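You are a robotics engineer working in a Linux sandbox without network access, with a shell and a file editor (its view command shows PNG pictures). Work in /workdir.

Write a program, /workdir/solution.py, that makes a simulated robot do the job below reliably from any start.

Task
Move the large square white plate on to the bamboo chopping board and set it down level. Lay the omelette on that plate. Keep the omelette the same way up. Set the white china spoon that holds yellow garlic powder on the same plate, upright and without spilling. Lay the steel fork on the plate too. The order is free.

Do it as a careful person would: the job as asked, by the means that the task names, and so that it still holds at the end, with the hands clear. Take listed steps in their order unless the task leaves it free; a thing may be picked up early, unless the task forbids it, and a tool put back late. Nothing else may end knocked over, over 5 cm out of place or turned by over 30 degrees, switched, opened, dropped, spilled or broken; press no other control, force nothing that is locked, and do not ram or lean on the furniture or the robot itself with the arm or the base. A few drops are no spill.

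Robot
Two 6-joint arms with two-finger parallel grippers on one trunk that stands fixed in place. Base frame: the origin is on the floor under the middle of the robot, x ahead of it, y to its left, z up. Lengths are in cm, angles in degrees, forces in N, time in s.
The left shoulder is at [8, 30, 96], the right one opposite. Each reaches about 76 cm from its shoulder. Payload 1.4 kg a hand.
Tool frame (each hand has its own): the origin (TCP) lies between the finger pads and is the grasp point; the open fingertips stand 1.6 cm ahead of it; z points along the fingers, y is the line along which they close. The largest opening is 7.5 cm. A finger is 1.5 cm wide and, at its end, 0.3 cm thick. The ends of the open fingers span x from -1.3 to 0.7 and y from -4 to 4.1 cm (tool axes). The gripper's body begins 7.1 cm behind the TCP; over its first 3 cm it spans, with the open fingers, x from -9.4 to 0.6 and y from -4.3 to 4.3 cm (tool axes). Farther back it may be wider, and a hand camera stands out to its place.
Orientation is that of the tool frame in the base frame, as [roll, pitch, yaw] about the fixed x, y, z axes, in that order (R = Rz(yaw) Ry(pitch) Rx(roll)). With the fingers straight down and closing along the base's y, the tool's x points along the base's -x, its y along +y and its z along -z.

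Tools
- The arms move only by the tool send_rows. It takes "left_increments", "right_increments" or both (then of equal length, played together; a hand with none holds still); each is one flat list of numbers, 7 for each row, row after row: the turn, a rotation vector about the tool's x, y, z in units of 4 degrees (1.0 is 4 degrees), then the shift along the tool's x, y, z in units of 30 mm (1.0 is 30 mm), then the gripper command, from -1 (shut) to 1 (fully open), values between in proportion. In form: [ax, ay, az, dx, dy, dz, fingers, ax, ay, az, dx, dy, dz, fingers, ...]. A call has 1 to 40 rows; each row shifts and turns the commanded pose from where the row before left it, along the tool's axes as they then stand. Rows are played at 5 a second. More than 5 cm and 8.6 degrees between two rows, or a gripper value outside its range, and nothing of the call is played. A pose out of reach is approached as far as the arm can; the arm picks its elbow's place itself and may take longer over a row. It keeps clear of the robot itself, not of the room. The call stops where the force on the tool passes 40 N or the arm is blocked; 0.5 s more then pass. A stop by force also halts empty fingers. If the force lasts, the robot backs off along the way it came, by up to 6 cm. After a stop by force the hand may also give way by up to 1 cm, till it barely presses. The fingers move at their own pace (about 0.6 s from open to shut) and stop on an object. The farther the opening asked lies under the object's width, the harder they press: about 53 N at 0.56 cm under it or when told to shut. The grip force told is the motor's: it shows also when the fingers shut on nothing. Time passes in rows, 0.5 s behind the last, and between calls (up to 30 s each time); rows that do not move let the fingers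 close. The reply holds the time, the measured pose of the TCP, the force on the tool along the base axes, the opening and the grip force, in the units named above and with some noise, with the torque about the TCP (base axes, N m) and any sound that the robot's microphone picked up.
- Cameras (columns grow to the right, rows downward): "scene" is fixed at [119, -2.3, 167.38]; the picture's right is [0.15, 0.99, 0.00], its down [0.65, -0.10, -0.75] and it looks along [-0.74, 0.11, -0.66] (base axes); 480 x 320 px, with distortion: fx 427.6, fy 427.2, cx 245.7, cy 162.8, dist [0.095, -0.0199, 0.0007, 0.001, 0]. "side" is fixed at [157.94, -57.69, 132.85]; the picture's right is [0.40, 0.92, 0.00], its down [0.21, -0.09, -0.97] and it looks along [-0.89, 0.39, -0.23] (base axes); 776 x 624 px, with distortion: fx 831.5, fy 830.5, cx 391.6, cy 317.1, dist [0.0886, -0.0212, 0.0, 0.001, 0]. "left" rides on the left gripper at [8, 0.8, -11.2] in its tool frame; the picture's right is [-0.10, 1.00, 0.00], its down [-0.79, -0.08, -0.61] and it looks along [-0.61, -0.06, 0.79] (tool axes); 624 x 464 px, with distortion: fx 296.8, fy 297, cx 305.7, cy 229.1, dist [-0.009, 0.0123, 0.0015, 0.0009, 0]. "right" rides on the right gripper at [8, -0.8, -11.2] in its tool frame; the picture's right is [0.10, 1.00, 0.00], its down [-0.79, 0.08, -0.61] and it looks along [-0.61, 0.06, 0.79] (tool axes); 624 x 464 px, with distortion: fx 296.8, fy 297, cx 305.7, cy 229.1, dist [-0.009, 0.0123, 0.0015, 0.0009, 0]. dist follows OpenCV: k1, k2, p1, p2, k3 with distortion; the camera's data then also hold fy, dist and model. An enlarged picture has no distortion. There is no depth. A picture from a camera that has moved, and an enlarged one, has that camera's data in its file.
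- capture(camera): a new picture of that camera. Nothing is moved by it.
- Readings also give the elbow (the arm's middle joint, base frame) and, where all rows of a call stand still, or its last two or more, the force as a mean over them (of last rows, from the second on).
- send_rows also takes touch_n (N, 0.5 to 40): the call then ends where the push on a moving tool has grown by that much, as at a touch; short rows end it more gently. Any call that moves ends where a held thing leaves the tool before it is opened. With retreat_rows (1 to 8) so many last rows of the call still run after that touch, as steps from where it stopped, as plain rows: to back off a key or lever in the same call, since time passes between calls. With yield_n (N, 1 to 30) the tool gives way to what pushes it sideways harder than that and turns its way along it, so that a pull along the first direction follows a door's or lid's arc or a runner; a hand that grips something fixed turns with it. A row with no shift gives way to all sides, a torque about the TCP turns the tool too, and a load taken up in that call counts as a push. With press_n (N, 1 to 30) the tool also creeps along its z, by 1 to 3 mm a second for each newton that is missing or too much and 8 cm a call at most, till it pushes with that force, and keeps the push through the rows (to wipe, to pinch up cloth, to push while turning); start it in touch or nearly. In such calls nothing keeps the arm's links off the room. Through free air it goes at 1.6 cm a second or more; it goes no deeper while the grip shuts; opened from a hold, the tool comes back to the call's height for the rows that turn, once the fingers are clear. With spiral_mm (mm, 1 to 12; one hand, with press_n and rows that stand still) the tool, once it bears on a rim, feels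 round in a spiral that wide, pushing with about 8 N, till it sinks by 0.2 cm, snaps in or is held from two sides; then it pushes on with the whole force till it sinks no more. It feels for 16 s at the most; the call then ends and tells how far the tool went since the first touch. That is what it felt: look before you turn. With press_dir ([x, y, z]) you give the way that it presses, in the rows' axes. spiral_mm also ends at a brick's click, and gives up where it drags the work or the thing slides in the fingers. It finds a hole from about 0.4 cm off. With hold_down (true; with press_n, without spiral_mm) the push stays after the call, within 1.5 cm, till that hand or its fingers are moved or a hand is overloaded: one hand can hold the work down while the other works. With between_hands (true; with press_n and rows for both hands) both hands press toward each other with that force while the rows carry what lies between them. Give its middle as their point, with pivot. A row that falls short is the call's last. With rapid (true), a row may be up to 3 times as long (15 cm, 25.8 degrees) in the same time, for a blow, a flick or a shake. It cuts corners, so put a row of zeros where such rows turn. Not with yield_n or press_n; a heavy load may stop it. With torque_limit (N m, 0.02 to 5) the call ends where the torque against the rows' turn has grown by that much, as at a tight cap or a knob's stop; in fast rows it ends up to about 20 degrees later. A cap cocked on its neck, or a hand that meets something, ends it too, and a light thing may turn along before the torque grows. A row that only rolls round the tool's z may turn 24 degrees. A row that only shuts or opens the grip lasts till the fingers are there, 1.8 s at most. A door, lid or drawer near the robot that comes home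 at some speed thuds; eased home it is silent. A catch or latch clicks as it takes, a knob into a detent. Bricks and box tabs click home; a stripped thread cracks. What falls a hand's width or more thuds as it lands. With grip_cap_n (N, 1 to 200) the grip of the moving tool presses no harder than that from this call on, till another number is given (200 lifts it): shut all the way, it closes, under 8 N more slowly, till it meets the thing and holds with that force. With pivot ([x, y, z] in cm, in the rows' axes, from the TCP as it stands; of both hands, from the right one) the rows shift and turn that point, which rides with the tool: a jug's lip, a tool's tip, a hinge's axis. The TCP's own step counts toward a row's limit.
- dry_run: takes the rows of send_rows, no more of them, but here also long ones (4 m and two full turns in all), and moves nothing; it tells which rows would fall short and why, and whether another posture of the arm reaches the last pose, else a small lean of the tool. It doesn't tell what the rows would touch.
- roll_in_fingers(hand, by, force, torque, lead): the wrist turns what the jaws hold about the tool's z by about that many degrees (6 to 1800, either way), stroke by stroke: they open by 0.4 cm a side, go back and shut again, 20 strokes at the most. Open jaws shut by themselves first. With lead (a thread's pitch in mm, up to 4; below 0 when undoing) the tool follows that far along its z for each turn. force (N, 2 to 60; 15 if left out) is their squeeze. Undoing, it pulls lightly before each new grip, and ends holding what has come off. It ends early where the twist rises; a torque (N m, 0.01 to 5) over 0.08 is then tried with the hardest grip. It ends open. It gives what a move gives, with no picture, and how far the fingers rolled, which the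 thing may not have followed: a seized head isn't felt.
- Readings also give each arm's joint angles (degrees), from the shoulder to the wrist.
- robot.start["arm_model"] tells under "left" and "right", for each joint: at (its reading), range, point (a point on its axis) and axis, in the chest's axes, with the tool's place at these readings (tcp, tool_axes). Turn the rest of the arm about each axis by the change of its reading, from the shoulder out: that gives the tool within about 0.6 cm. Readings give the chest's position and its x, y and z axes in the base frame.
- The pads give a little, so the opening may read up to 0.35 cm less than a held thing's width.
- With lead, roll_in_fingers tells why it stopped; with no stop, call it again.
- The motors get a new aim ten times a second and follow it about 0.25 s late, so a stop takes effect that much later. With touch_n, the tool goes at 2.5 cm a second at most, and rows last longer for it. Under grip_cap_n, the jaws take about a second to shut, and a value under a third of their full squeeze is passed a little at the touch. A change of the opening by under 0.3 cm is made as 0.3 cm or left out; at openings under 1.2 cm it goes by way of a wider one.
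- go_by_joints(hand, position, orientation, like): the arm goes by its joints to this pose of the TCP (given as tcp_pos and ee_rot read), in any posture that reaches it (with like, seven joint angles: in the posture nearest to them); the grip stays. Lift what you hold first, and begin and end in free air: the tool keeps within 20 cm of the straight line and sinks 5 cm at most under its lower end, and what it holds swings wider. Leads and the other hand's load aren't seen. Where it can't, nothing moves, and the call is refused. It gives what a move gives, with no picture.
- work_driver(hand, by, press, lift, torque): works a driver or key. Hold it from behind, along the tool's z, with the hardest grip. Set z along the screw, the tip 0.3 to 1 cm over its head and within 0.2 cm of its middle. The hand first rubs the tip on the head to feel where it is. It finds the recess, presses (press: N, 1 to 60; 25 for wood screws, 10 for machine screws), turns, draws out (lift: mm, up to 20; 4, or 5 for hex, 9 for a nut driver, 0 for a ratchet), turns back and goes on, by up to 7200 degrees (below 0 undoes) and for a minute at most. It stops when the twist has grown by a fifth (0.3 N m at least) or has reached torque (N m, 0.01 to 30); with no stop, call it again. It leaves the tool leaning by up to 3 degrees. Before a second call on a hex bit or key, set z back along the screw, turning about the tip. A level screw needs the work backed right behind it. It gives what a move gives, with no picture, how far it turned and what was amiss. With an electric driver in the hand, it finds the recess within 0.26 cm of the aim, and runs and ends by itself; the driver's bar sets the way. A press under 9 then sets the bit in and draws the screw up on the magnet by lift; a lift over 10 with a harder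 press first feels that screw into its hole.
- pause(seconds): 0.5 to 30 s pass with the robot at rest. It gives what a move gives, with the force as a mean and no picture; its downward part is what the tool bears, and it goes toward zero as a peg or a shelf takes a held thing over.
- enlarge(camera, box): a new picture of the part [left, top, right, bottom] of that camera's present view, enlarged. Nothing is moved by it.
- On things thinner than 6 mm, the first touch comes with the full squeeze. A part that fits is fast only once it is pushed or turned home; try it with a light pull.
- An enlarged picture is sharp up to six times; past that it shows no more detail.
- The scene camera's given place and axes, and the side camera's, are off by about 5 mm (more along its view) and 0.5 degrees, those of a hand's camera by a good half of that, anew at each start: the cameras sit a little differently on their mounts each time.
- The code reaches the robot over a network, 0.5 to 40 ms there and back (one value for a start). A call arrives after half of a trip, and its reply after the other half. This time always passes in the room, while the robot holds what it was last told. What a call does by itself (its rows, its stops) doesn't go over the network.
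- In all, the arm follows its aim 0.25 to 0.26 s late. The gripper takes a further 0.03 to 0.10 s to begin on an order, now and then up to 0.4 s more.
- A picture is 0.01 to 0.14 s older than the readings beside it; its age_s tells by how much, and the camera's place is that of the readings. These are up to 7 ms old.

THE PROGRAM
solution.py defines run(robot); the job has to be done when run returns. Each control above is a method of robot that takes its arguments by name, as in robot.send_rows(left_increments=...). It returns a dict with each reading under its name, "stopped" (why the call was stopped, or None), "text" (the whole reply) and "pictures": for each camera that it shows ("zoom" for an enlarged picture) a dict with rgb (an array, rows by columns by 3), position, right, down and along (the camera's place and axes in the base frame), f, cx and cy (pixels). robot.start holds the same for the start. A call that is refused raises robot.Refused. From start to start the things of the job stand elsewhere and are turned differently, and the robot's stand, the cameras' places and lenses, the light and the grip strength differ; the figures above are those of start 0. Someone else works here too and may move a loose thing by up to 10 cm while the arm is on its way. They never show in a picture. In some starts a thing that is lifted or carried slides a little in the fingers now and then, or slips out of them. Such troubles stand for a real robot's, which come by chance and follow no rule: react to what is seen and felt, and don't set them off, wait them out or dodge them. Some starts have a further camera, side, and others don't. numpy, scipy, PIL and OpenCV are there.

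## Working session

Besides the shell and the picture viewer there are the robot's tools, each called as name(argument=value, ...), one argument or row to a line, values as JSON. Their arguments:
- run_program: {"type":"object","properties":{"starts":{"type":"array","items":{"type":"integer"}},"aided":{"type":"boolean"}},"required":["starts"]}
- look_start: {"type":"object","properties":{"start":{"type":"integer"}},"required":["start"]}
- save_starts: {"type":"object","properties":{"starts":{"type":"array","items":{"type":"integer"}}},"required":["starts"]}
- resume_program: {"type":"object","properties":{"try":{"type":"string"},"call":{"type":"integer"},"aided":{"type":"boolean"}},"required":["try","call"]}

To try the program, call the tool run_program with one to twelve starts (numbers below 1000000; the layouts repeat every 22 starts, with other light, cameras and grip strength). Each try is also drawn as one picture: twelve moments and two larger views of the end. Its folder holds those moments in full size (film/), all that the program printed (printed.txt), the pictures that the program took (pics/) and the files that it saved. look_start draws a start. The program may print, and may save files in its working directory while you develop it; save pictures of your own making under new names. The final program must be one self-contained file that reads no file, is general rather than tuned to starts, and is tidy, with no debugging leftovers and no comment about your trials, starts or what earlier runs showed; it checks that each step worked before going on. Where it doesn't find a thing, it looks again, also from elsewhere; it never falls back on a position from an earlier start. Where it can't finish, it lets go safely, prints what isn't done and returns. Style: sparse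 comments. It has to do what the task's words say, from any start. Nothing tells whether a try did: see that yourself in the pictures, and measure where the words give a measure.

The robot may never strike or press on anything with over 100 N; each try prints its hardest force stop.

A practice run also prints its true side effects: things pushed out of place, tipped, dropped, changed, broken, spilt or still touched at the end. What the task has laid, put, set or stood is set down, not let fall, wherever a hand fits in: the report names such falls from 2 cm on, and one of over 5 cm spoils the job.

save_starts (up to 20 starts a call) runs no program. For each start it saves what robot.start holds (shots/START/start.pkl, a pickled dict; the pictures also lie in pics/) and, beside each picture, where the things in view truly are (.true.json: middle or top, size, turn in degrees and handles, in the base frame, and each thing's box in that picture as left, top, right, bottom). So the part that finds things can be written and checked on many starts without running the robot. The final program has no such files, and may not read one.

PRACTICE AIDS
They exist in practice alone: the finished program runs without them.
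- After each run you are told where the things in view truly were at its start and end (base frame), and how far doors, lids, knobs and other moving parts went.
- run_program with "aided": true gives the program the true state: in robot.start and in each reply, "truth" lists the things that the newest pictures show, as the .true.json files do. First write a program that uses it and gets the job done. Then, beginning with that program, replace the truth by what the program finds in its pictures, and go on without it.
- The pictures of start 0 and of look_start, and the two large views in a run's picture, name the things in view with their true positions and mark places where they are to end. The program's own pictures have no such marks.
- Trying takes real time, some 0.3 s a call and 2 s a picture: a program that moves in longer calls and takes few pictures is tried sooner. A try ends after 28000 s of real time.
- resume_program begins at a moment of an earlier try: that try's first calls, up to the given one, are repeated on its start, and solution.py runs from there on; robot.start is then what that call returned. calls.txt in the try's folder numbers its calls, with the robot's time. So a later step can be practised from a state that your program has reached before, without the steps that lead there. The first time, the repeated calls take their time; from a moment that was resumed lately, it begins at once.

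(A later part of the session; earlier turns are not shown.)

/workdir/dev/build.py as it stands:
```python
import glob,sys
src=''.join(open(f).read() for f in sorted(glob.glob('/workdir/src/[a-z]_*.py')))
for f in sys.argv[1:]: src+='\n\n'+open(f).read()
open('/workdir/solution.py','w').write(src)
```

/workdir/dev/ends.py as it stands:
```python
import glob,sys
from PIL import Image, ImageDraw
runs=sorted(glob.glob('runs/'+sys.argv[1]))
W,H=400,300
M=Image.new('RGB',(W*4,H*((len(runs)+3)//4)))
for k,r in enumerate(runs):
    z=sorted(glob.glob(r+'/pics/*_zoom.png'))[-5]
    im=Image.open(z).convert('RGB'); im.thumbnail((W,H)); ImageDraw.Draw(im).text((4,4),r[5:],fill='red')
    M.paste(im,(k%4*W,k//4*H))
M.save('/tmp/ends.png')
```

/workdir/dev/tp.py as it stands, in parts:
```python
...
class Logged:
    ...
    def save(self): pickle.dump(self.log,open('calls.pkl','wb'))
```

View /tmp/ends.png

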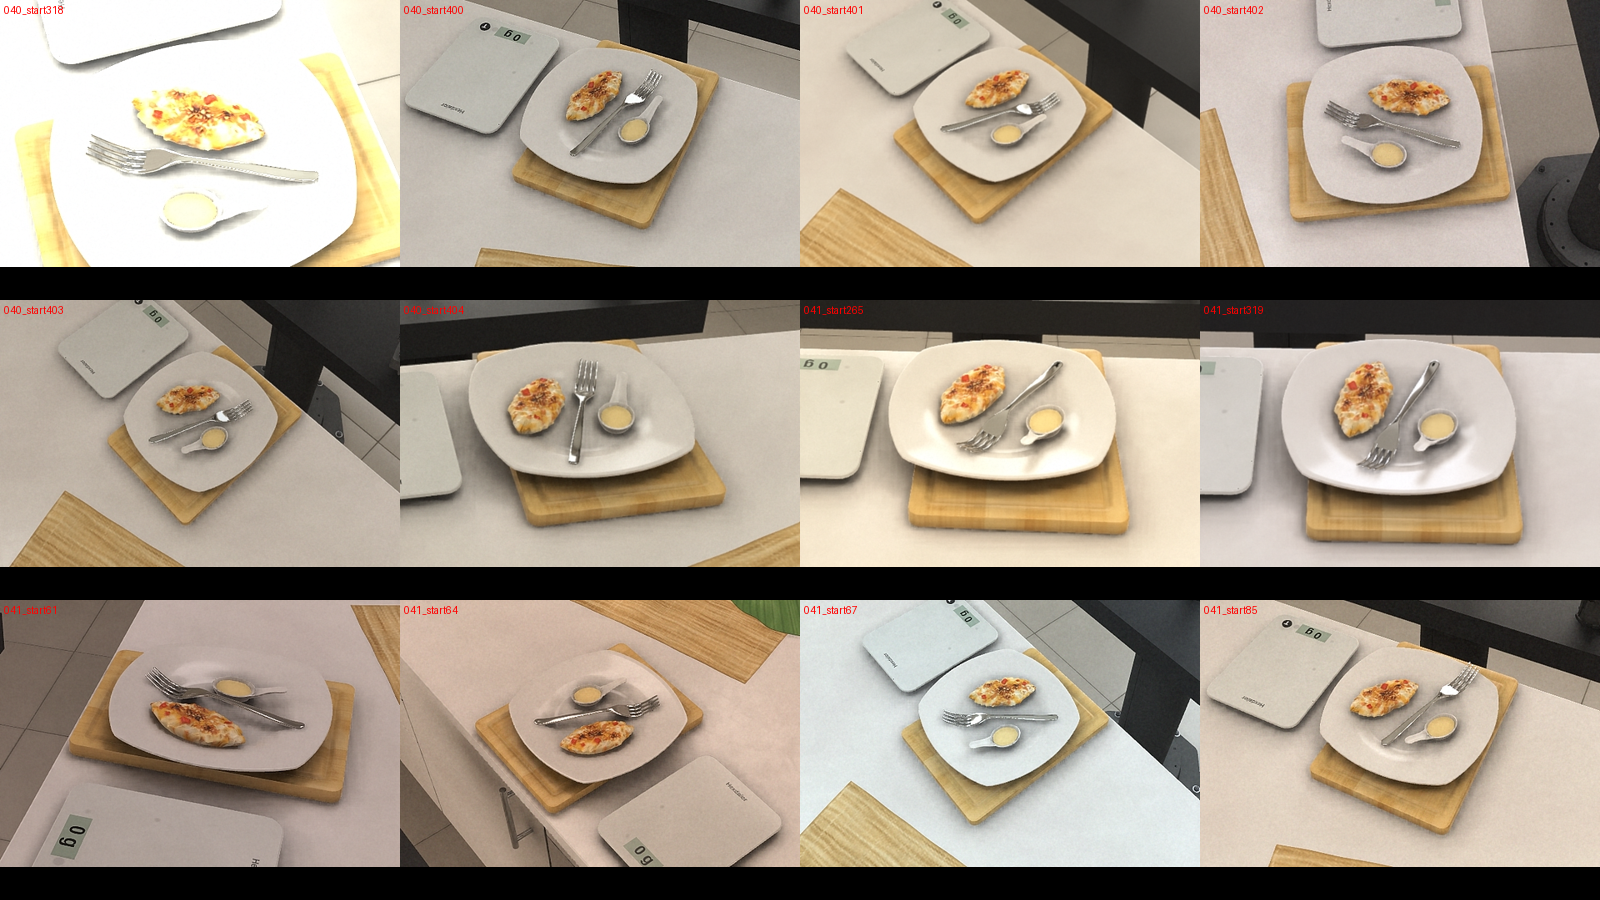

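```bash
cd /workdir; cp solution.py /tmp/final_c.py; md5sum solution.py
```

```text
8c8d86a77a719e8b07f754fb210ee053  solution.py
```

run_program(
  starts=[506,507,508,509,510,511,512,513,514,515,516],
)

```text
start 506: the program ran to its end; ended at 267 s after 165 calls; force stops 0; side effects: none; picture: runs/042_start506/film.png
truly, at the start (base frame, cm): square dinner plate middle [50.0, -12.0, 93.1], turned -90.0 degrees; chopping board top [50.7, 10.5, 91.7], turned 0.0 degrees; omelette middle [46.5, 33.0, 91.0]; china garlic spoon middle [57.9, 30.4, 91.4], turned 100.0 degrees; fork middle [35.4, 42.6, 91.1], turned 83.0 degrees; bamboo chopping board middle [49.0, 13.0, 90.9], turned 0.0 degrees; kitchen scale tare button middle [39.4, -17.5, 91.9], slid to -0.0 (shut 0.0, open 0.2); kitchen scale middle [48.0, -12.0, 90.9], turned -90.0 degrees
truly, at the end (base frame, cm): square dinner plate middle [49.2, 11.7, 93.0], turned -90.0 degrees; chopping board top [50.7, 10.5, 91.7], turned 0.0 degrees; omelette middle [47.5, 7.6, 93.6]; china garlic spoon middle [52.6, 15.5, 93.9], turned 158.0 degrees; fork middle [49.7, 12.1, 94.2], turned -23.0 degrees; kitchen scale tare button middle [39.4, -17.5, 91.9], slid to -0.0 (shut 0.0, open 0.2); bamboo chopping board middle [49.0, 13.0, 90.9], turned 0.0 degrees
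truly, parts that move: kitchen scale tare button slides from 0 (shut) to 2 (open) mm: -0 at the start, -0 to -0 on the way, -0 at the end; top right island drawer slides from 0 (shut) to 475 (open) mm: 0 at the start, 0 to 0 on the way, 0 at the end; second right island drawer slides from 0 (shut) to 475 (open) mm: 0 at the start, 0 to 0 on the way, 0 at the end; island cupboard door turns from 0 (shut) to 108 (open) degrees: 0 at the start, 0 to 0 on the way, 0 at the end

start 507: the program ran to its end; ended at 313 s after 164 calls; force stops 0; side effects: none; picture: runs/042_start507/film.png
truly, at the start (base frame, cm): square dinner plate middle [55.0, -22.0, 93.1], turned -90.0 degrees; chopping board top [55.7, 0.5, 91.7], turned 0.0 degrees; omelette middle [51.5, 23.0, 91.0]; china garlic spoon middle [58.8, 29.0, 91.4], turned 113.0 degrees; fork middle [41.5, 28.7, 91.1], turned -78.0 degrees; kitchen scale middle [53.0, -22.0, 90.9], turned -90.0 degrees; top right island drawer middle [62.7, -28.0, 77.9], slid to 0.0 (shut 0.0, open 47.5); bamboo chopping board middle [54.0, 3.0, 90.9], turned 0.0 degrees; island cupboard door middle [42.9, 29.9, 51.0], turned to 0.0 degrees (shut 0.0, open 108.0); second right island drawer middle [62.7, -28.0, 63.5], slid to 0.0 (shut 0.0, open 47.5)
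truly, at the end (base frame, cm): square dinner plate middle [55.5, 2.0, 93.0], turned -76.0 degrees; chopping board top [55.7, 0.5, 91.7], turned 0.0 degrees; omelette middle [52.6, -1.5, 93.6]; china garlic spoon middle [58.9, 6.9, 94.0], turned 172.0 degrees; fork middle [56.0, 3.3, 94.1], turned -29.0 degrees; kitchen scale tare button middle [44.4, -27.5, 91.9], slid to -0.0 (shut 0.0, open 0.2); kitchen scale middle [53.0, -22.0, 90.9], turned -90.0 degrees
truly, parts that move: top right island drawer slides from 0 (shut) to 475 (open) mm: 0 at the start, 0 to 0 on the way, 0 at the end; island cupboard door turns from 0 (shut) to 108 (open) degrees: 0 at the start, 0 to 0 on the way, 0 at the end; second right island drawer slides from 0 (shut) to 475 (open) mm: 0 at the start, 0 to 0 on the way, 0 at the end; kitchen scale tare button slides from 0 (shut) to 2 (open) mm: -0 at the start, -0 to -0 on the way, -0 at the end

start 508: the program ran to its end; ended at 279 s after 163 calls; force stops 0; side effects: none; picture: runs/042_start508/film.png
truly, at the start (base frame, cm): square dinner plate middle [50.0, -12.0, 93.1], turned -90.0 degrees; chopping board top [50.7, 10.5, 91.7], turned 0.0 degrees; omelette middle [46.5, 33.0, 91.0]; china garlic spoon middle [54.1, 41.5, 91.4], turned 93.0 degrees; fork middle [38.3, 38.6, 91.1], turned -132.0 degrees; bamboo chopping board middle [49.0, 13.0, 90.9], turned 0.0 degrees; kitchen scale tare button middle [39.4, -17.5, 91.9], slid to -0.0 (shut 0.0, open 0.2); kitchen scale middle [48.0, -12.0, 90.9], turned -90.0 degrees
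truly, at the end (base frame, cm): square dinner plate middle [48.8, 11.4, 93.0], turned -90.0 degrees; chopping board top [50.7, 10.5, 91.7], turned 0.0 degrees; omelette middle [47.0, 7.5, 93.5]; china garlic spoon middle [49.7, 17.4, 94.0], turned -45.0 degrees; fork middle [49.6, 12.7, 94.1], turned 155.0 degrees; kitchen scale tare button middle [39.4, -17.5, 91.9], slid to -0.0 (shut 0.0, open 0.2); bamboo chopping board middle [49.0, 13.0, 90.9], turned 0.0 degrees; kitchen scale middle [48.0, -12.0, 90.9], turned -90.0 degrees
truly, parts that move: kitchen scale tare button slides from 0 (shut) to 2 (open) mm: -0 at the start, -0 to -0 on the way, -0 at the end; top right island drawer slides from 0 (shut) to 475 (open) mm: 0 at the start, 0 to 0 on the way, 0 at the end; second right island drawer slides from 0 (shut) to 475 (open) mm: 0 at the start, 0 to 0 on the way, 0 at the end; island cupboard door turns from 0 (shut) to 108 (open) degrees: 0 at the start, 0 to 0 on the way, 0 at the end

start 509: the program ran to its end; ended at 295 s after 183 calls; force stops 0; side effects: none; picture: runs/042_start509/film.png
truly, at the start (base frame, cm): square dinner plate middle [55.0, -7.0, 93.1], turned -90.0 degrees; chopping board top [55.7, 15.5, 91.7], turned 0.0 degrees; omelette middle [51.5, 38.0, 91.0]; china garlic spoon middle [62.0, 39.9, 91.4], turned -90.0 degrees; fork middle [43.0, 42.0, 91.1], turned -90.0 degrees; kitchen scale tare button middle [44.4, -12.5, 91.9], slid to -0.0 (shut 0.0, open 0.2); bamboo chopping board middle [54.0, 18.0, 90.9], turned 0.0 degrees; kitchen scale middle [53.0, -7.0, 90.9], turned -90.0 degrees; top right island drawer middle [62.7, -13.0, 77.9], slid to 0.0 (shut 0.0, open 47.5); island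 cupboard door middle [42.9, 44.9, 51.0], turned to 0.0 degrees (shut 0.0, open 108.0); second right island drawer middle [62.7, -13.0, 63.5], slid to 0.0 (shut 0.0, open 47.5)
truly, at the end (base frame, cm): square dinner plate middle [54.0, 16.7, 93.0], turned -90.0 degrees; chopping board top [55.7, 15.5, 91.7], turned 0.0 degrees; omelette middle [52.2, 12.8, 93.6]; china garlic spoon middle [56.7, 21.5, 93.9], turned 176.0 degrees; fork middle [53.3, 17.5, 94.3], turned 164.0 degrees; bamboo chopping board middle [54.0, 18.0, 90.9], turned 0.0 degrees; kitchen scale tare button middle [44.4, -12.5, 91.9], slid to -0.0 (shut 0.0, open 0.2)
truly, parts that move: kitchen scale tare button slides from 0 (shut) to 2 (open) mm: -0 at the start, -0 to -0 on the way, -0 at the end; top right island drawer slides from 0 (shut) to 475 (open) mm: 0 at the start, 0 to 0 on the way, 0 at the end; island cupboard door turns from 0 (shut) to 108 (open) degrees: 0 at the start, 0 to 0 on the way, 0 at the end; second right island drawer slides from 0 (shut) to 475 (open) mm: 0 at the start, 0 to 0 on the way, 0 at the end

start 510: the program ran to its end; ended at 277 s after 164 calls; force stops 0; side effects: none; picture: runs/042_start510/film.png
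truly, at the start (base frame, cm): square dinner plate middle [55.0, -7.0, 93.1], turned -90.0 degrees; chopping board top [55.7, 15.5, 91.7], turned 0.0 degrees; omelette middle [51.5, 38.0, 91.0]; china garlic spoon middle [61.9, 47.1, 91.4], turned 97.0 degrees; fork middle [46.0, 55.9, 91.1], turned -74.0 degrees; kitchen scale tare button middle [44.4, -12.5, 91.9], slid to -0.0 (shut 0.0, open 0.2); bamboo chopping board middle [54.0, 18.0, 90.9], turned 0.0 degrees; kitchen scale middle [53.0, -7.0, 90.9], turned -90.0 degrees; top right island drawer middle [62.7, -13.0, 77.9], slid to 0.0 (shut 0.0, open 47.5); island cupboard door middle [42.9, 44.9, 51.0], turned to 0.0 degrees (shut 0.0, open 108.0); second right island drawer middle [62.7, -13.0, 63.5], slid to 0.0 (shut 0.0, open 47.5)
truly, at the end (base frame, cm): square dinner plate middle [54.1, 16.8, 93.0], turned -90.0 degrees; chopping board top [55.7, 15.5, 91.7], turned 0.0 degrees; omelette middle [52.1, 12.8, 93.6]; china garlic spoon middle [53.4, 22.0, 93.9], turned -25.0 degrees; fork middle [54.6, 17.6, 94.1], turned 166.0 degrees; bamboo chopping board middle [54.0, 18.0, 90.9], turned 0.0 degrees; kitchen scale tare button middle [44.4, -12.5, 91.9], slid to -0.0 (shut 0.0, open 0.2)
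truly, parts that move: kitchen scale tare button slides from 0 (shut) to 2 (open) mm: -0 at the start, -0 to -0 on the way, -0 at the end; top right island drawer slides from 0 (shut) to 475 (open) mm: 0 at the start, 0 to 0 on the way, 0 at the end; island cupboard door turns from 0 (shut) to 108 (open) degrees: 0 at the start, 0 to 0 on the way, 0 at the end; second right island drawer slides from 0 (shut) to 475 (open) mm: 0 at the start, 0 to 0 on the way, 0 at the end

start 511: the program ran to its end; ended at 275 s after 163 calls; force stops 0; side effects: none; picture: runs/042_start511/film.png
truly, at the start (base frame, cm): square dinner plate middle [50.0, -12.0, 93.1], turned -90.0 degrees; chopping board top [50.7, 10.5, 91.7], turned 0.0 degrees; omelette middle [46.5, 33.0, 91.0]; china garlic spoon middle [48.3, 41.4, 91.4], turned 47.0 degrees; fork middle [35.0, 41.0, 91.1], turned -90.0 degrees; bamboo chopping board middle [49.0, 13.0, 90.9], turned 0.0 degrees; kitchen scale tare button middle [39.4, -17.5, 91.9], slid to -0.0 (shut 0.0, open 0.2); kitchen scale middle [48.0, -12.0, 90.9], turned -90.0 degrees
truly, at the end (base frame, cm): square dinner plate middle [49.4, 11.8, 93.0], turned -90.0 degrees; chopping board top [50.7, 10.5, 91.7], turned 0.0 degrees; omelette middle [46.7, 7.9, 93.6]; china garlic spoon middle [49.7, 16.4, 93.9], turned -23.0 degrees; fork middle [49.6, 12.1, 94.1], turned 159.0 degrees; kitchen scale tare button middle [39.4, -17.5, 91.9], slid to -0.0 (shut 0.0, open 0.2); bamboo chopping board middle [49.0, 13.0, 90.9], turned 0.0 degrees
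truly, parts that move: kitchen scale tare button slides from 0 (shut) to 2 (open) mm: -0 at the start, -0 to -0 on the way, -0 at the end; top right island drawer slides from 0 (shut) to 475 (open) mm: 0 at the start, 0 to 0 on the way, 0 at the end; second right island drawer slides from 0 (shut) to 475 (open) mm: 0 at the start, 0 to 0 on the way, 0 at the end; island cupboard door turns from 0 (shut) to 108 (open) degrees: 0 at the start, 0 to 0 on the way, 0 at the end

start 512: the program ran to its end; ended at 269 s after 162 calls; force stops 0; side effects: none; picture: runs/042_start512/film.png
truly, at the start (base frame, cm): square dinner plate middle [50.0, -12.0, 93.1], turned -90.0 degrees; chopping board top [50.7, 10.5, 91.7], turned 0.0 degrees; omelette middle [46.5, 33.0, 91.0]; china garlic spoon middle [55.1, 38.8, 91.4], turned -90.0 degrees; fork middle [43.9, 44.9, 91.1], turned 70.0 degrees; bamboo chopping board middle [49.0, 13.0, 90.9], turned 0.0 degrees; kitchen scale tare button middle [39.4, -17.5, 91.9], slid to -0.0 (shut 0.0, open 0.2); kitchen scale middle [48.0, -12.0, 90.9], turned -90.0 degrees
truly, at the end (base frame, cm): square dinner plate middle [49.3, 11.4, 93.0], turned -90.0 degrees; chopping board top [50.7, 10.5, 91.7], turned 0.0 degrees; omelette middle [46.7, 7.6, 93.6]; china garlic spoon middle [52.1, 15.4, 93.9], turned 163.0 degrees; fork middle [49.2, 12.1, 94.1], turned -20.0 degrees; kitchen scale tare button middle [39.4, -17.5, 91.9], slid to -0.0 (shut 0.0, open 0.2); bamboo chopping board middle [49.0, 13.0, 90.9], turned 0.0 degrees
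truly, parts that move: kitchen scale tare button slides from 0 (shut) to 2 (open) mm: -0 at the start, -0 to -0 on the way, -0 at the end; top right island drawer slides from 0 (shut) to 475 (open) mm: 0 at the start, 0 to 0 on the way, 0 at the end; second right island drawer slides from 0 (shut) to 475 (open) mm: 0 at the start, 0 to 0 on the way, 0 at the end; island cupboard door turns from 0 (shut) to 108 (open) degrees: 0 at the start, 0 to 0 on the way, 0 at the end

start 513: the program ran to its end; ended at 269 s after 167 calls; force stops 0; side effects: none; picture: runs/042_start513/film.png
truly, at the start (base frame, cm): square dinner plate middle [50.0, -12.0, 93.1], turned -90.0 degrees; chopping board top [50.7, 10.5, 91.7], turned 0.0 degrees; omelette middle [46.5, 33.0, 91.0]; china garlic spoon middle [52.1, 29.6, 91.4], turned -136.0 degrees; fork middle [41.3, 41.4, 91.1], turned 177.0 degrees; bamboo chopping board middle [49.0, 13.0, 90.9], turned 0.0 degrees; kitchen scale tare button middle [39.4, -17.5, 91.9], slid to -0.0 (shut 0.0, open 0.2); kitchen scale middle [48.0, -12.0, 90.9], turned -90.0 degrees
truly, at the end (base frame, cm): square dinner plate middle [49.7, 11.5, 93.0], turned -90.0 degrees; chopping board top [50.7, 10.5, 91.7], turned 0.0 degrees; omelette middle [48.7, 7.0, 93.6]; china garlic spoon middle [52.6, 15.1, 93.9], turned 164.0 degrees; fork middle [49.4, 11.9, 94.2], turned 159.0 degrees; kitchen scale tare button middle [39.4, -17.5, 91.9], slid to -0.0 (shut 0.0, open 0.2); bamboo chopping board middle [49.0, 13.0, 90.9], turned 0.0 degrees
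truly, parts that move: kitchen scale tare button slides from 0 (shut) to 2 (open) mm: -0 at the start, -0 to -0 on the way, -0 at the end; top right island drawer slides from 0 (shut) to 475 (open) mm: 0 at the start, 0 to 0 on the way, 0 at the end; second right island drawer slides from 0 (shut) to 475 (open) mm: 0 at the start, 0 to 0 on the way, 0 at the end; island cupboard door turns from 0 (shut) to 108 (open) degrees: 0 at the start, 0 to 0 on the way, 0 at the end

start 514: the program ran to its end; ended at 293 s after 187 calls; force stops 0; side effects: none; picture: runs/042_start514/film.png
truly, at the start (base frame, cm): square dinner plate middle [50.0, -12.0, 93.1], turned -90.0 degrees; chopping board top [50.7, 10.5, 91.7], turned 0.0 degrees; omelette middle [46.5, 33.0, 91.0]; china garlic spoon middle [55.4, 36.6, 91.4], turned -45.0 degrees; fork middle [36.4, 38.3, 91.1], turned -98.0 degrees; bamboo chopping board middle [49.0, 13.0, 90.9], turned 0.0 degrees; kitchen scale tare button middle [39.4, -17.5, 91.9], slid to -0.0 (shut 0.0, open 0.2); kitchen scale middle [48.0, -12.0, 90.9], turned -90.0 degrees
truly, at the end (base frame, cm): square dinner plate middle [49.4, 11.8, 93.0], turned -90.0 degrees; chopping board top [50.7, 10.5, 91.7], turned 0.0 degrees; omelette middle [48.2, 7.3, 93.5]; china garlic spoon middle [50.3, 16.4, 93.9], turned -22.0 degrees; fork middle [50.0, 11.8, 94.0], turned 155.0 degrees; kitchen scale tare button middle [39.4, -17.5, 91.9], slid to -0.0 (shut 0.0, open 0.2); bamboo chopping board middle [49.0, 13.0, 90.9], turned 0.0 degrees
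truly, parts that move: kitchen scale tare button slides from 0 (shut) to 2 (open) mm: -0 at the start, -0 to -0 on the way, -0 at the end; top right island drawer slides from 0 (shut) to 475 (open) mm: 0 at the start, 0 to 0 on the way, 0 at the end; second right island drawer slides from 0 (shut) to 475 (open) mm: 0 at the start, 0 to 0 on the way, 0 at the end; island cupboard door turns from 0 (shut) to 108 (open) degrees: 0 at the start, 0 to 0 on the way, 0 at the end

start 515: the program ran to its end; ended at 325 s after 201 calls; force stops 0; side effects: none; picture: runs/042_start515/film.png
truly, at the start (base frame, cm): square dinner plate middle [50.0, -12.0, 93.1], turned -90.0 degrees; chopping board top [50.7, 10.5, 91.7], turned 0.0 degrees; omelette middle [46.5, 33.0, 91.0]; china garlic spoon middle [56.4, 43.0, 91.4], turned 178.0 degrees; fork middle [42.7, 47.6, 91.1], turned -74.0 degrees; bamboo chopping board middle [49.0, 13.0, 90.9], turned 0.0 degrees; kitchen scale tare button middle [39.4, -17.5, 91.9], slid to -0.0 (shut 0.0, open 0.2); kitchen scale middle [48.0, -12.0, 90.9], turned -90.0 degrees
truly, at the end (base frame, cm): square dinner plate middle [48.8, 11.9, 93.0], turned -90.0 degrees; chopping board top [50.7, 10.5, 91.7], turned 0.0 degrees; omelette middle [47.8, 7.5, 93.6]; china garlic spoon middle [51.7, 15.8, 93.9], turned 159.0 degrees; fork middle [48.7, 12.5, 94.2], turned 157.0 degrees; kitchen scale tare button middle [39.4, -17.5, 91.9], slid to -0.0 (shut 0.0, open 0.2); bamboo chopping board middle [49.0, 13.0, 90.9], turned 0.0 degrees; kitchen scale middle [48.0, -12.0, 90.9], turned -90.0 degrees
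truly, parts that move: kitchen scale tare button slides from 0 (shut) to 2 (open) mm: -0 at the start, -0 to -0 on the way, -0 at the end; top right island drawer slides from 0 (shut) to 475 (open) mm: 0 at the start, 0 to 0 on the way, 0 at the end; second right island drawer slides from 0 (shut) to 475 (open) mm: 0 at the start, 0 to 0 on the way, 0 at the end; island cupboard door turns from 0 (shut) to 108 (open) degrees: 0 at the start, 0 to 0 on the way, 0 at the end

start 516: the program ran to its end; ended at 592 s after 423 calls; force stops 0; side effects: none; picture: runs/042_start516/film.png
truly, at the start (base frame, cm): square dinner plate middle [50.0, -12.0, 93.1], turned -90.0 degrees; chopping board top [50.7, 10.5, 91.7], turned 0.0 degrees; omelette middle [46.5, 33.0, 91.0]; china garlic spoon middle [55.0, 39.7, 91.4], turned 38.0 degrees; fork middle [37.5, 43.9, 91.1], turned 83.0 degrees; bamboo chopping board middle [49.0, 13.0, 90.9], turned 0.0 degrees; kitchen scale tare button middle [39.4, -17.5, 91.9], slid to -0.0 (shut 0.0, open 0.2); kitchen scale middle [48.0, -12.0, 90.9], turned -90.0 degrees
truly, at the end (base frame, cm): square dinner plate middle [49.0, 11.1, 93.0], turned -90.0 degrees; chopping board top [50.7, 10.5, 91.7], turned 0.0 degrees; omelette middle [48.5, 6.6, 93.6]; china garlic spoon middle [49.5, 16.1, 93.9], turned -28.0 degrees; fork middle [49.0, 11.8, 94.1], turned -23.0 degrees; kitchen scale tare button middle [39.4, -17.5, 91.9], slid to -0.0 (shut 0.0, open 0.2); bamboo chopping board middle [49.0, 13.0, 90.9], turned 0.0 degrees
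truly, parts that move: kitchen scale tare button slides from 0 (shut) to 2 (open) mm: -0 at the start, -0 to -0 on the way, -0 at the end; top right island drawer slides from 0 (shut) to 475 (open) mm: 0 at the start, 0 to 0 on the way, 0 at the end; second right island drawer slides from 0 (shut) to 475 (open) mm: 0 at the start, 0 to 0 on the way, 0 at the end; island cupboard door turns from 0 (shut) to 108 (open) degrees: 0 at the start, 0 to 0 on the way, 0 at the end
```

```bash
cd /workdir; for s in 506 507 508 509 510 511 512 513 514 515 516; do r=runs/042_start$s; echo "== $s printed: $(wc -c < $r/printed.txt) B"; grep -i "stop\|left the\|thud\|sound" $r/calls.txt | cut -c1-200 | head -5; done; head -30 runs/042_start516/calls.txt | cut -c1-150; ls runs/042_start516 runs/042_start516/film; cat dev/seq.py; python3 dev/ends.py '042_*'
```

```text
== 506 printed: 0 B
== 507 printed: 0 B
== 508 printed: 0 B
== 509 printed: 0 B
== 510 printed: 0 B
== 511 printed: 0 B
== 512 printed: 0 B
== 513 printed: 0 B
== 514 printed: 0 B
== 515 printed: 0 B
== 516 printed: 0 B
1 0.1 s dry_run
2 2.3 s send_rows
3 2.3 s dry_run
4 5.0 s send_rows
5 5.0 s enlarge
6 5.9 s enlarge
7 6.7 s send_rows
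8 6.8 s dry_run
9 10.1 s send_rows
10 10.1 s capture
11 10.3 s dry_run
12 15.2 s send_rows
13 15.2 s capture
14 15.4 s dry_run
15 18.0 s send_rows
16 18.0 s capture
17 18.2 s dry_run
18 26.8 s send_rows
19 26.8 s capture
20 27.0 s dry_run
21 30.9 s send_rows
22 30.9 s capture
23 31.3 s dry_run
24 35.4 s send_rows
25 35.4 s capture
26 35.7 s enlarge
27 35.9 s dry_run
28 39.8 s send_rows
29 39.8 s enlarge
30 40.3 s enlarge
runs/042_start516:
calls.txt
film
film.png
pics
printed.txt
solution.py

runs/042_start516/film:
00_0s.png
01_35s.png
02_64s.png
03_94s.png
04_124s.png
05_157s.png
06_205s.png
07_256s.png
08_322s.png
09_401s.png
10_499s.png
11_592s.png
import glob,sys
from PIL import Image, ImageDraw
r,a,b=sys.argv[1],int(sys.argv[2]),int(sys.argv[3])
fs=[f for f in sorted(glob.glob(f'runs/{r}/pics/*.png')) if a<=int(f.split('/')[-1][:3])<=b]
W,H=312,232
M=Image.new('RGB',(W*5,H*((len(fs)+4)//5)))
for k,f in enumerate(fs):
    im=Image.open(f).convert('RGB'); im.thumbnail((W,H)); ImageDraw.Draw(im).text((4,4),f.split('/')[-1],fill='red')
    M.paste(im,(k%5*W,k//5*H))
M.save(sys.argv[4])
```

View /tmp/ends.png

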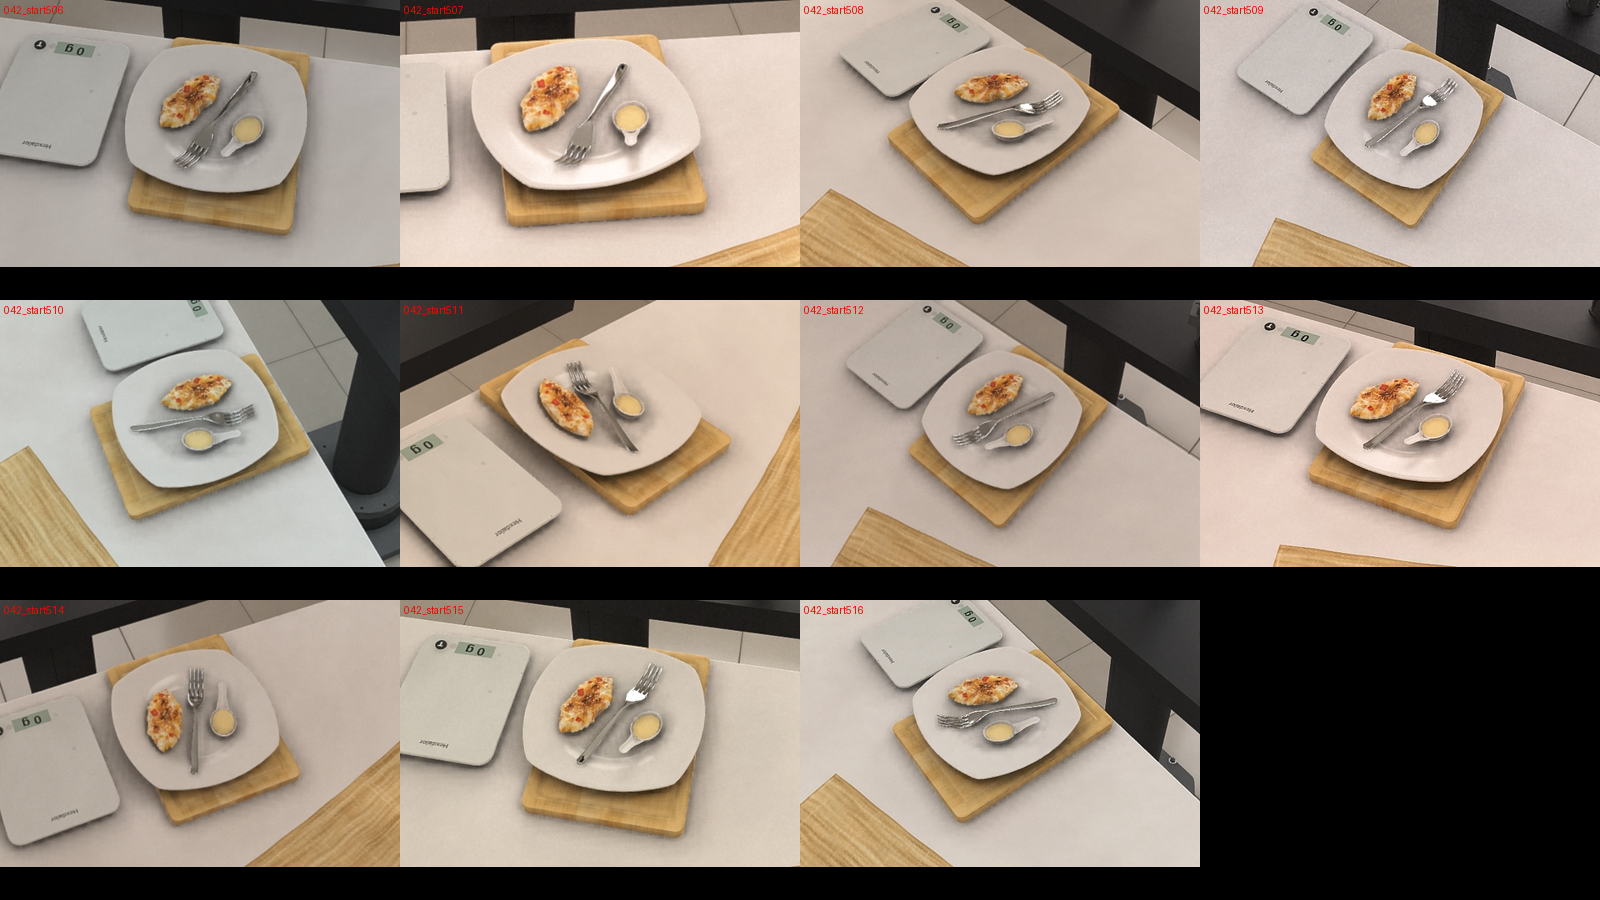

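```bash
cd /workdir; ls runs/042_start516/pics/*.png | wc -l; ls runs/042_start516/pics/*_left.png | sed 's/.*\///' | tr '\n' ' '; python3 - <<'E'
import glob
from PIL import Image, ImageDraw
fs=sorted(glob.glob('runs/042_start516/pics/*_left.png'))[7:]
W,H=200,149
M=Image.new('RGB',(W*8,H*((len(fs)+7)//8)))
for k,f in enumerate(fs):
    im=Image.open(f).convert('RGB'); im.thumbnail((W,H)); ImageDraw.Draw(im).text((4,4),f.split('/')[-1],fill='red')
    M.paste(im,(k%8*W,k//8*H))
M.save('/tmp/seq.png')
E
```

```text
172
000_left.png 011_left.png 015_left.png 018_left.png 022_left.png 025_left.png 029_left.png 081_left.png 086_left.png 107_left.png 111_left.png 133_left.png 138_left.png 159_left.png 164_left.png 170_left.png 177_left.png 197_left.png 201_left.png 207_left.png 211_left.png 231_left.png 235_left.png 255_left.png 260_left.png 280_left.png 284_left.png 304_left.png 308_left.png 329_left.png 333_left.png 339_left.png 363_left.png 367_left.png 387_left.png 391_left.png 411_left.png 416_left.png 435_left.png 440_left.png 446_left.png 451_left.png 
```

View /tmp/seq.png

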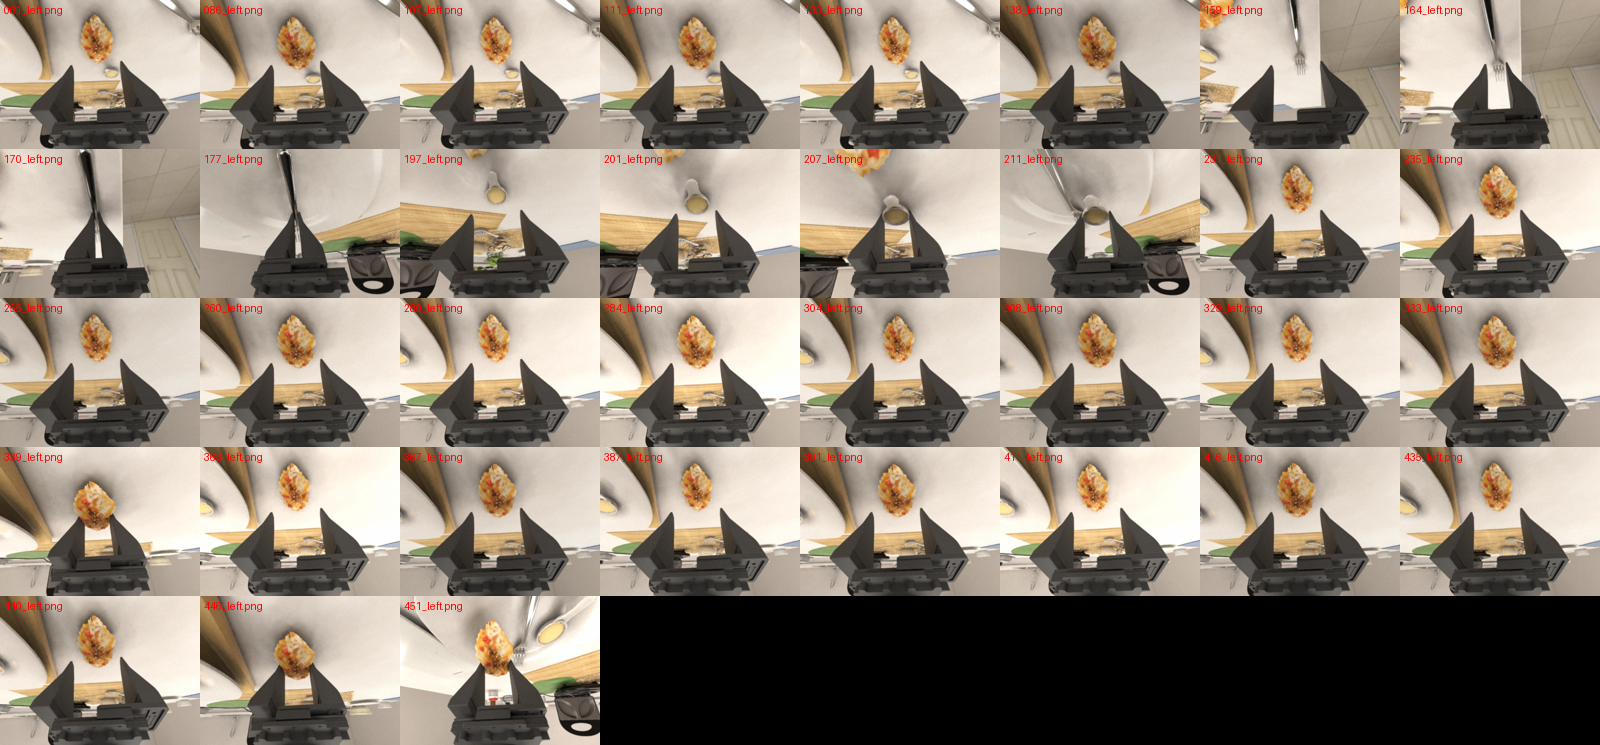

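```bash
cd /workdir; python3 dev/build.py dev/tp.py dev/trace.py
```

```text
(no output)
```

run_program(
  starts=[516,509,514,515],
  aided=true,
)

```text
start 516: the program ran to its end; ended at 273 s after 162 calls; force stops 0; side effects: none; picture: runs/043_start516/film.png
truly, at the start (base frame, cm): square dinner plate middle [50.0, -12.0, 93.1], turned -90.0 degrees; chopping board top [50.7, 10.5, 91.7], turned 0.0 degrees; omelette middle [46.5, 33.0, 91.0]; china garlic spoon middle [55.0, 39.7, 91.4], turned 38.0 degrees; fork middle [37.5, 43.9, 91.1], turned 83.0 degrees; bamboo chopping board middle [49.0, 13.0, 90.9], turned 0.0 degrees; kitchen scale tare button middle [39.4, -17.5, 91.9], slid to -0.0 (shut 0.0, open 0.2); kitchen scale middle [48.0, -12.0, 90.9], turned -90.0 degrees
truly, at the end (base frame, cm): square dinner plate middle [49.2, 11.4, 93.0], turned -90.0 degrees; chopping board top [50.7, 10.5, 91.7], turned 0.0 degrees; omelette middle [48.6, 7.0, 93.6]; china garlic spoon middle [49.8, 17.0, 93.9], turned -29.0 degrees; fork middle [49.6, 12.7, 94.1], turned -22.0 degrees; kitchen scale tare button middle [39.4, -17.5, 91.9], slid to -0.0 (shut 0.0, open 0.2); bamboo chopping board middle [49.0, 13.0, 90.9], turned 0.0 degrees
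truly, parts that move: kitchen scale tare button slides from 0 (shut) to 2 (open) mm: -0 at the start, -0 to -0 on the way, -0 at the end; top right island drawer slides from 0 (shut) to 475 (open) mm: 0 at the start, 0 to 0 on the way, 0 at the end; second right island drawer slides from 0 (shut) to 475 (open) mm: 0 at the start, 0 to 0 on the way, 0 at the end; island cupboard door turns from 0 (shut) to 108 (open) degrees: 0 at the start, 0 to 0 on the way, 0 at the end

real 526

start 509: the program ran to its end; ended at 321 s after 187 calls; force stops 0; side effects: none; picture: runs/043_start509/film.png
truly, at the start (base frame, cm): square dinner plate middle [55.0, -7.0, 93.1], turned -90.0 degrees; chopping board top [55.7, 15.5, 91.7], turned 0.0 degrees; omelette middle [51.5, 38.0, 91.0]; china garlic spoon middle [62.0, 39.9, 91.4], turned -90.0 degrees; fork middle [43.0, 42.0, 91.1], turned -90.0 degrees; kitchen scale tare button middle [44.4, -12.5, 91.9], slid to -0.0 (shut 0.0, open 0.2); bamboo chopping board middle [54.0, 18.0, 90.9], turned 0.0 degrees; kitchen scale middle [53.0, -7.0, 90.9], turned -90.0 degrees; top right island drawer middle [62.7, -13.0, 77.9], slid to 0.0 (shut 0.0, open 47.5); island cupboard door middle [42.9, 44.9, 51.0], turned to 0.0 degrees (shut 0.0, open 108.0); second right island drawer middle [62.7, -13.0, 63.5], slid to 0.0 (shut 0.0, open 47.5)
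truly, at the end (base frame, cm): square dinner plate middle [54.2, 16.7, 93.0], turned -90.0 degrees; chopping board top [55.7, 15.5, 91.7], turned 0.0 degrees; omelette middle [52.2, 12.5, 93.6]; china garlic spoon middle [56.9, 20.4, 93.9], turned 162.0 degrees; fork middle [54.6, 16.9, 94.1], turned 164.0 degrees; bamboo chopping board middle [54.0, 18.0, 90.9], turned 0.0 degrees; kitchen scale tare button middle [44.4, -12.5, 91.9], slid to -0.0 (shut 0.0, open 0.2)
truly, parts that move: kitchen scale tare button slides from 0 (shut) to 2 (open) mm: -0 at the start, -0 to -0 on the way, -0 at the end; top right island drawer slides from 0 (shut) to 475 (open) mm: 0 at the start, 0 to 0 on the way, 0 at the end; island cupboard door turns from 0 (shut) to 108 (open) degrees: 0 at the start, 0 to 0 on the way, 0 at the end; second right island drawer slides from 0 (shut) to 475 (open) mm: 0 at the start, 0 to 0 on the way, 0 at the end
#146 lay . spoon !! Lost the spoon is not in the fingers
real 619

start 514: the program ran to its end; ended at 277 s after 161 calls; force stops 0; side effects: none; picture: runs/043_start514/film.png
truly, at the start (base frame, cm): square dinner plate middle [50.0, -12.0, 93.1], turned -90.0 degrees; chopping board top [50.7, 10.5, 91.7], turned 0.0 degrees; omelette middle [46.5, 33.0, 91.0]; china garlic spoon middle [55.4, 36.6, 91.4], turned -45.0 degrees; fork middle [36.4, 38.3, 91.1], turned -98.0 degrees; bamboo chopping board middle [49.0, 13.0, 90.9], turned 0.0 degrees; kitchen scale tare button middle [39.4, -17.5, 91.9], slid to -0.0 (shut 0.0, open 0.2); kitchen scale middle [48.0, -12.0, 90.9], turned -90.0 degrees
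truly, at the end (base frame, cm): square dinner plate middle [49.7, 10.8, 93.0], turned -93.0 degrees; chopping board top [50.7, 10.5, 91.7], turned 0.0 degrees; omelette middle [48.7, 6.3, 93.6]; china garlic spoon middle [50.9, 16.5, 94.0], turned -22.0 degrees; fork middle [49.5, 11.5, 94.2], turned 154.0 degrees; kitchen scale tare button middle [39.4, -17.5, 91.9], slid to -0.0 (shut 0.0, open 0.2); bamboo chopping board middle [49.0, 13.0, 90.9], turned 0.0 degrees
truly, parts that move: kitchen scale tare button slides from 0 (shut) to 2 (open) mm: -0 at the start, -0 to -0 on the way, -0 at the end; top right island drawer slides from 0 (shut) to 475 (open) mm: 0 at the start, 0 to 0 on the way, 0 at the end; second right island drawer slides from 0 (shut) to 475 (open) mm: 0 at the start, 0 to 0 on the way, 0 at the end; island cupboard door turns from 0 (shut) to 108 (open) degrees: 0 at the start, 0 to 0 on the way, 0 at the end
   #147 stopped in row 26 (left hand): the held thing left the tool; the commanded pose is now the measured on
#147 lay . spoon !! Stopped stopped in row 26 (left hand): the held thing left the tool; the commanded pose is
real 538

start 515: the program ran to its end; ended at 280 s after 160 calls; force stops 0; side effects: none; picture: runs/043_start515/film.png
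truly, at the start (base frame, cm): square dinner plate middle [50.0, -12.0, 93.1], turned -90.0 degrees; chopping board top [50.7, 10.5, 91.7], turned 0.0 degrees; omelette middle [46.5, 33.0, 91.0]; china garlic spoon middle [56.4, 43.0, 91.4], turned 178.0 degrees; fork middle [42.7, 47.6, 91.1], turned -74.0 degrees; bamboo chopping board middle [49.0, 13.0, 90.9], turned 0.0 degrees; kitchen scale tare button middle [39.4, -17.5, 91.9], slid to -0.0 (shut 0.0, open 0.2); kitchen scale middle [48.0, -12.0, 90.9], turned -90.0 degrees
truly, at the end (base frame, cm): square dinner plate middle [49.7, 11.7, 93.0], turned -89.0 degrees; chopping board top [50.7, 10.5, 91.7], turned 0.0 degrees; omelette middle [49.2, 7.2, 93.6]; china garlic spoon middle [52.1, 15.1, 93.9], turned 144.0 degrees; fork middle [50.5, 12.0, 94.1], turned 159.0 degrees; kitchen scale tare button middle [39.4, -17.5, 91.9], slid to -0.0 (shut 0.0, open 0.2); bamboo chopping board middle [49.0, 13.0, 90.9], turned 0.0 degrees; kitchen scale middle [48.0, -12.0, 90.9], turned -90.0 degrees
truly, parts that move: kitchen scale tare button slides from 0 (shut) to 2 (open) mm: -0 at the start, -0 to -0 on the way, -0 at the end; top right island drawer slides from 0 (shut) to 475 (open) mm: 0 at the start, 0 to 0 on the way, 0 at the end; second right island drawer slides from 0 (shut) to 475 (open) mm: 0 at the start, 0 to 0 on the way, 0 at the end

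real 540
```

```bash
cd /workdir; grep "calibrate\|find omelette\|find board" runs/043_start516/trace.txt | sed -E 's/ +/ /g' | cut -c1-230; ls runs/042_start516/pics | head -60 | tr '\n' ' '; cat runs/042_start516/pics/081_left.json; ls dev
```

```text
#5 find board 1v (50.40 13.24 90.00 y1) score 0.34 off [1.4 0.24 0. ] 1
#26 calibrate left [-0.27 -0.1 0.83 -2.69 0.08 0.29 0.52 0.49 0.05 0.2 -1.03 0.16 0.36 0.15 -0.09 -0.11 0.12] [0.22, 0.54, 0.5, 0.29, 0.43, 0.24, 0.83] t=35.3
#34 find omelette 3v (48.00 33.22 90.00 y26) score 0.49 off [ 0.06 -0.03 0. ] 4
#35 find omelette 1v (47.98 33.20 90.00 y24) score 0.51 off [ 0.04 -0.05 0. ] 2
#64 find omelette 1v (47.98 33.20 90.00 y24) score 0.58 off [ 0.04 -0.05 0. ] 2
#70 find omelette 2v (47.98 33.32 90.00 y22) score 0.59 off [0.04 0.07 0. ] -0
#74 find omelette 2v (47.98 33.32 90.00 y22) score 0.60 off [0.04 0.07 0. ] -0
#79 find omelette 2v (47.86 32.96 90.00 y22) score 0.43 off [-0.08 -0.19 -0.1 ] 9
#85 find omelette 2v (49.61 8.39 97.11 y-24) score 0.21 off [-0.2 1.26 0.71] -5
#97 find omelette 1v (50.28 7.58 93.00 y-29) score 0.59 off [0.38 0.44 0.4 ] -7
#130 find omelette 1v (50.16 7.58 92.94 y-32) score 0.57 off [0.26 0.44 0.34] -10
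#161 find omelette 1v (50.16 7.70 92.96 y-32) score 0.57 off [0.26 0.46 0.36] -9
000_left.json 000_left.png 000_right.json 000_right.png 000_scene.json 000_scene.png 000_side.json 000_side.png 005_zoom.json 005_zoom.png 006_zoom.json 006_zoom.png 011_left.json 011_left.png 015_left.json 015_left.png 018_left.json 018_left.png 022_left.json 022_left.png 025_left.json 025_left.png 029_left.json 029_left.png 030_zoom.json 030_zoom.png 033_zoom.json 033_zoom.png 034_zoom.json 034_zoom.png 035_zoom.json 035_zoom.png 036_zoom.json 036_zoom.png 038_zoom.json 038_zoom.png 039_zoom.json 039_zoom.png 040_zoom.json 040_zoom.png 041_zoom.json 041_zoom.png 048_zoom.json 048_zoom.png 054_zoom.json 054_zoom.png 062_zoom.json 062_zoom.png 072_zoom.json 072_zoom.png 073_zoom.json 073_zoom.png 074_zoom.json 074_zoom.png 075_zoom.json 075_zoom.png 076_zoom.json 076_zoom.png 081_left.json 081_left.png {"position": [34.52, 27.88, 104.47], "right": [-0.3274, 0.9433, 0.055], "down": [0.494, 0.1212, 0.861], "along": [0.8055, 0.309, -0.5056], "f": 296.8, "cx": 305.7, "cy": 229.1, "fy": 297.0, "dist": [-0.009, 0.0123, 0.0015, 0.0009, 0], "model": "radial", "age_s": 0.107}all.pkl
all2.pkl
arm0.py
b1.py
build.py
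cams.py
chk.py
ed.py
ends.py
ev.py
ev2.py
exp1.py
exp2.py
exp3.py
exp4.py
exp5.py
fk1.py
fk2.py
fk3.py
glare.py
inject.py
kin.py
lag.py
lib.py
mkcfg.py
mont.py
p1.py
p2.py
pics.py
rect.py
seq.py
show.py
slide.py
sum.sh
summ.py
t1.py
tp.py
tr.sh
trace.py
truecam.py
v1.py
v10.py
v11.py
v12.py
v13.py
v14.py
v2.py
v3.py
v4.py
v5.py
v6.py
v7.py
v8.py
v9.py
vis0.py
```

save_starts(
  starts=[516],
)

```text
shots/516: start.pkl, pics/000_scene.true.json, pics/000_right.true.json, pics/000_left.true.json, pics/000_side.true.json
```

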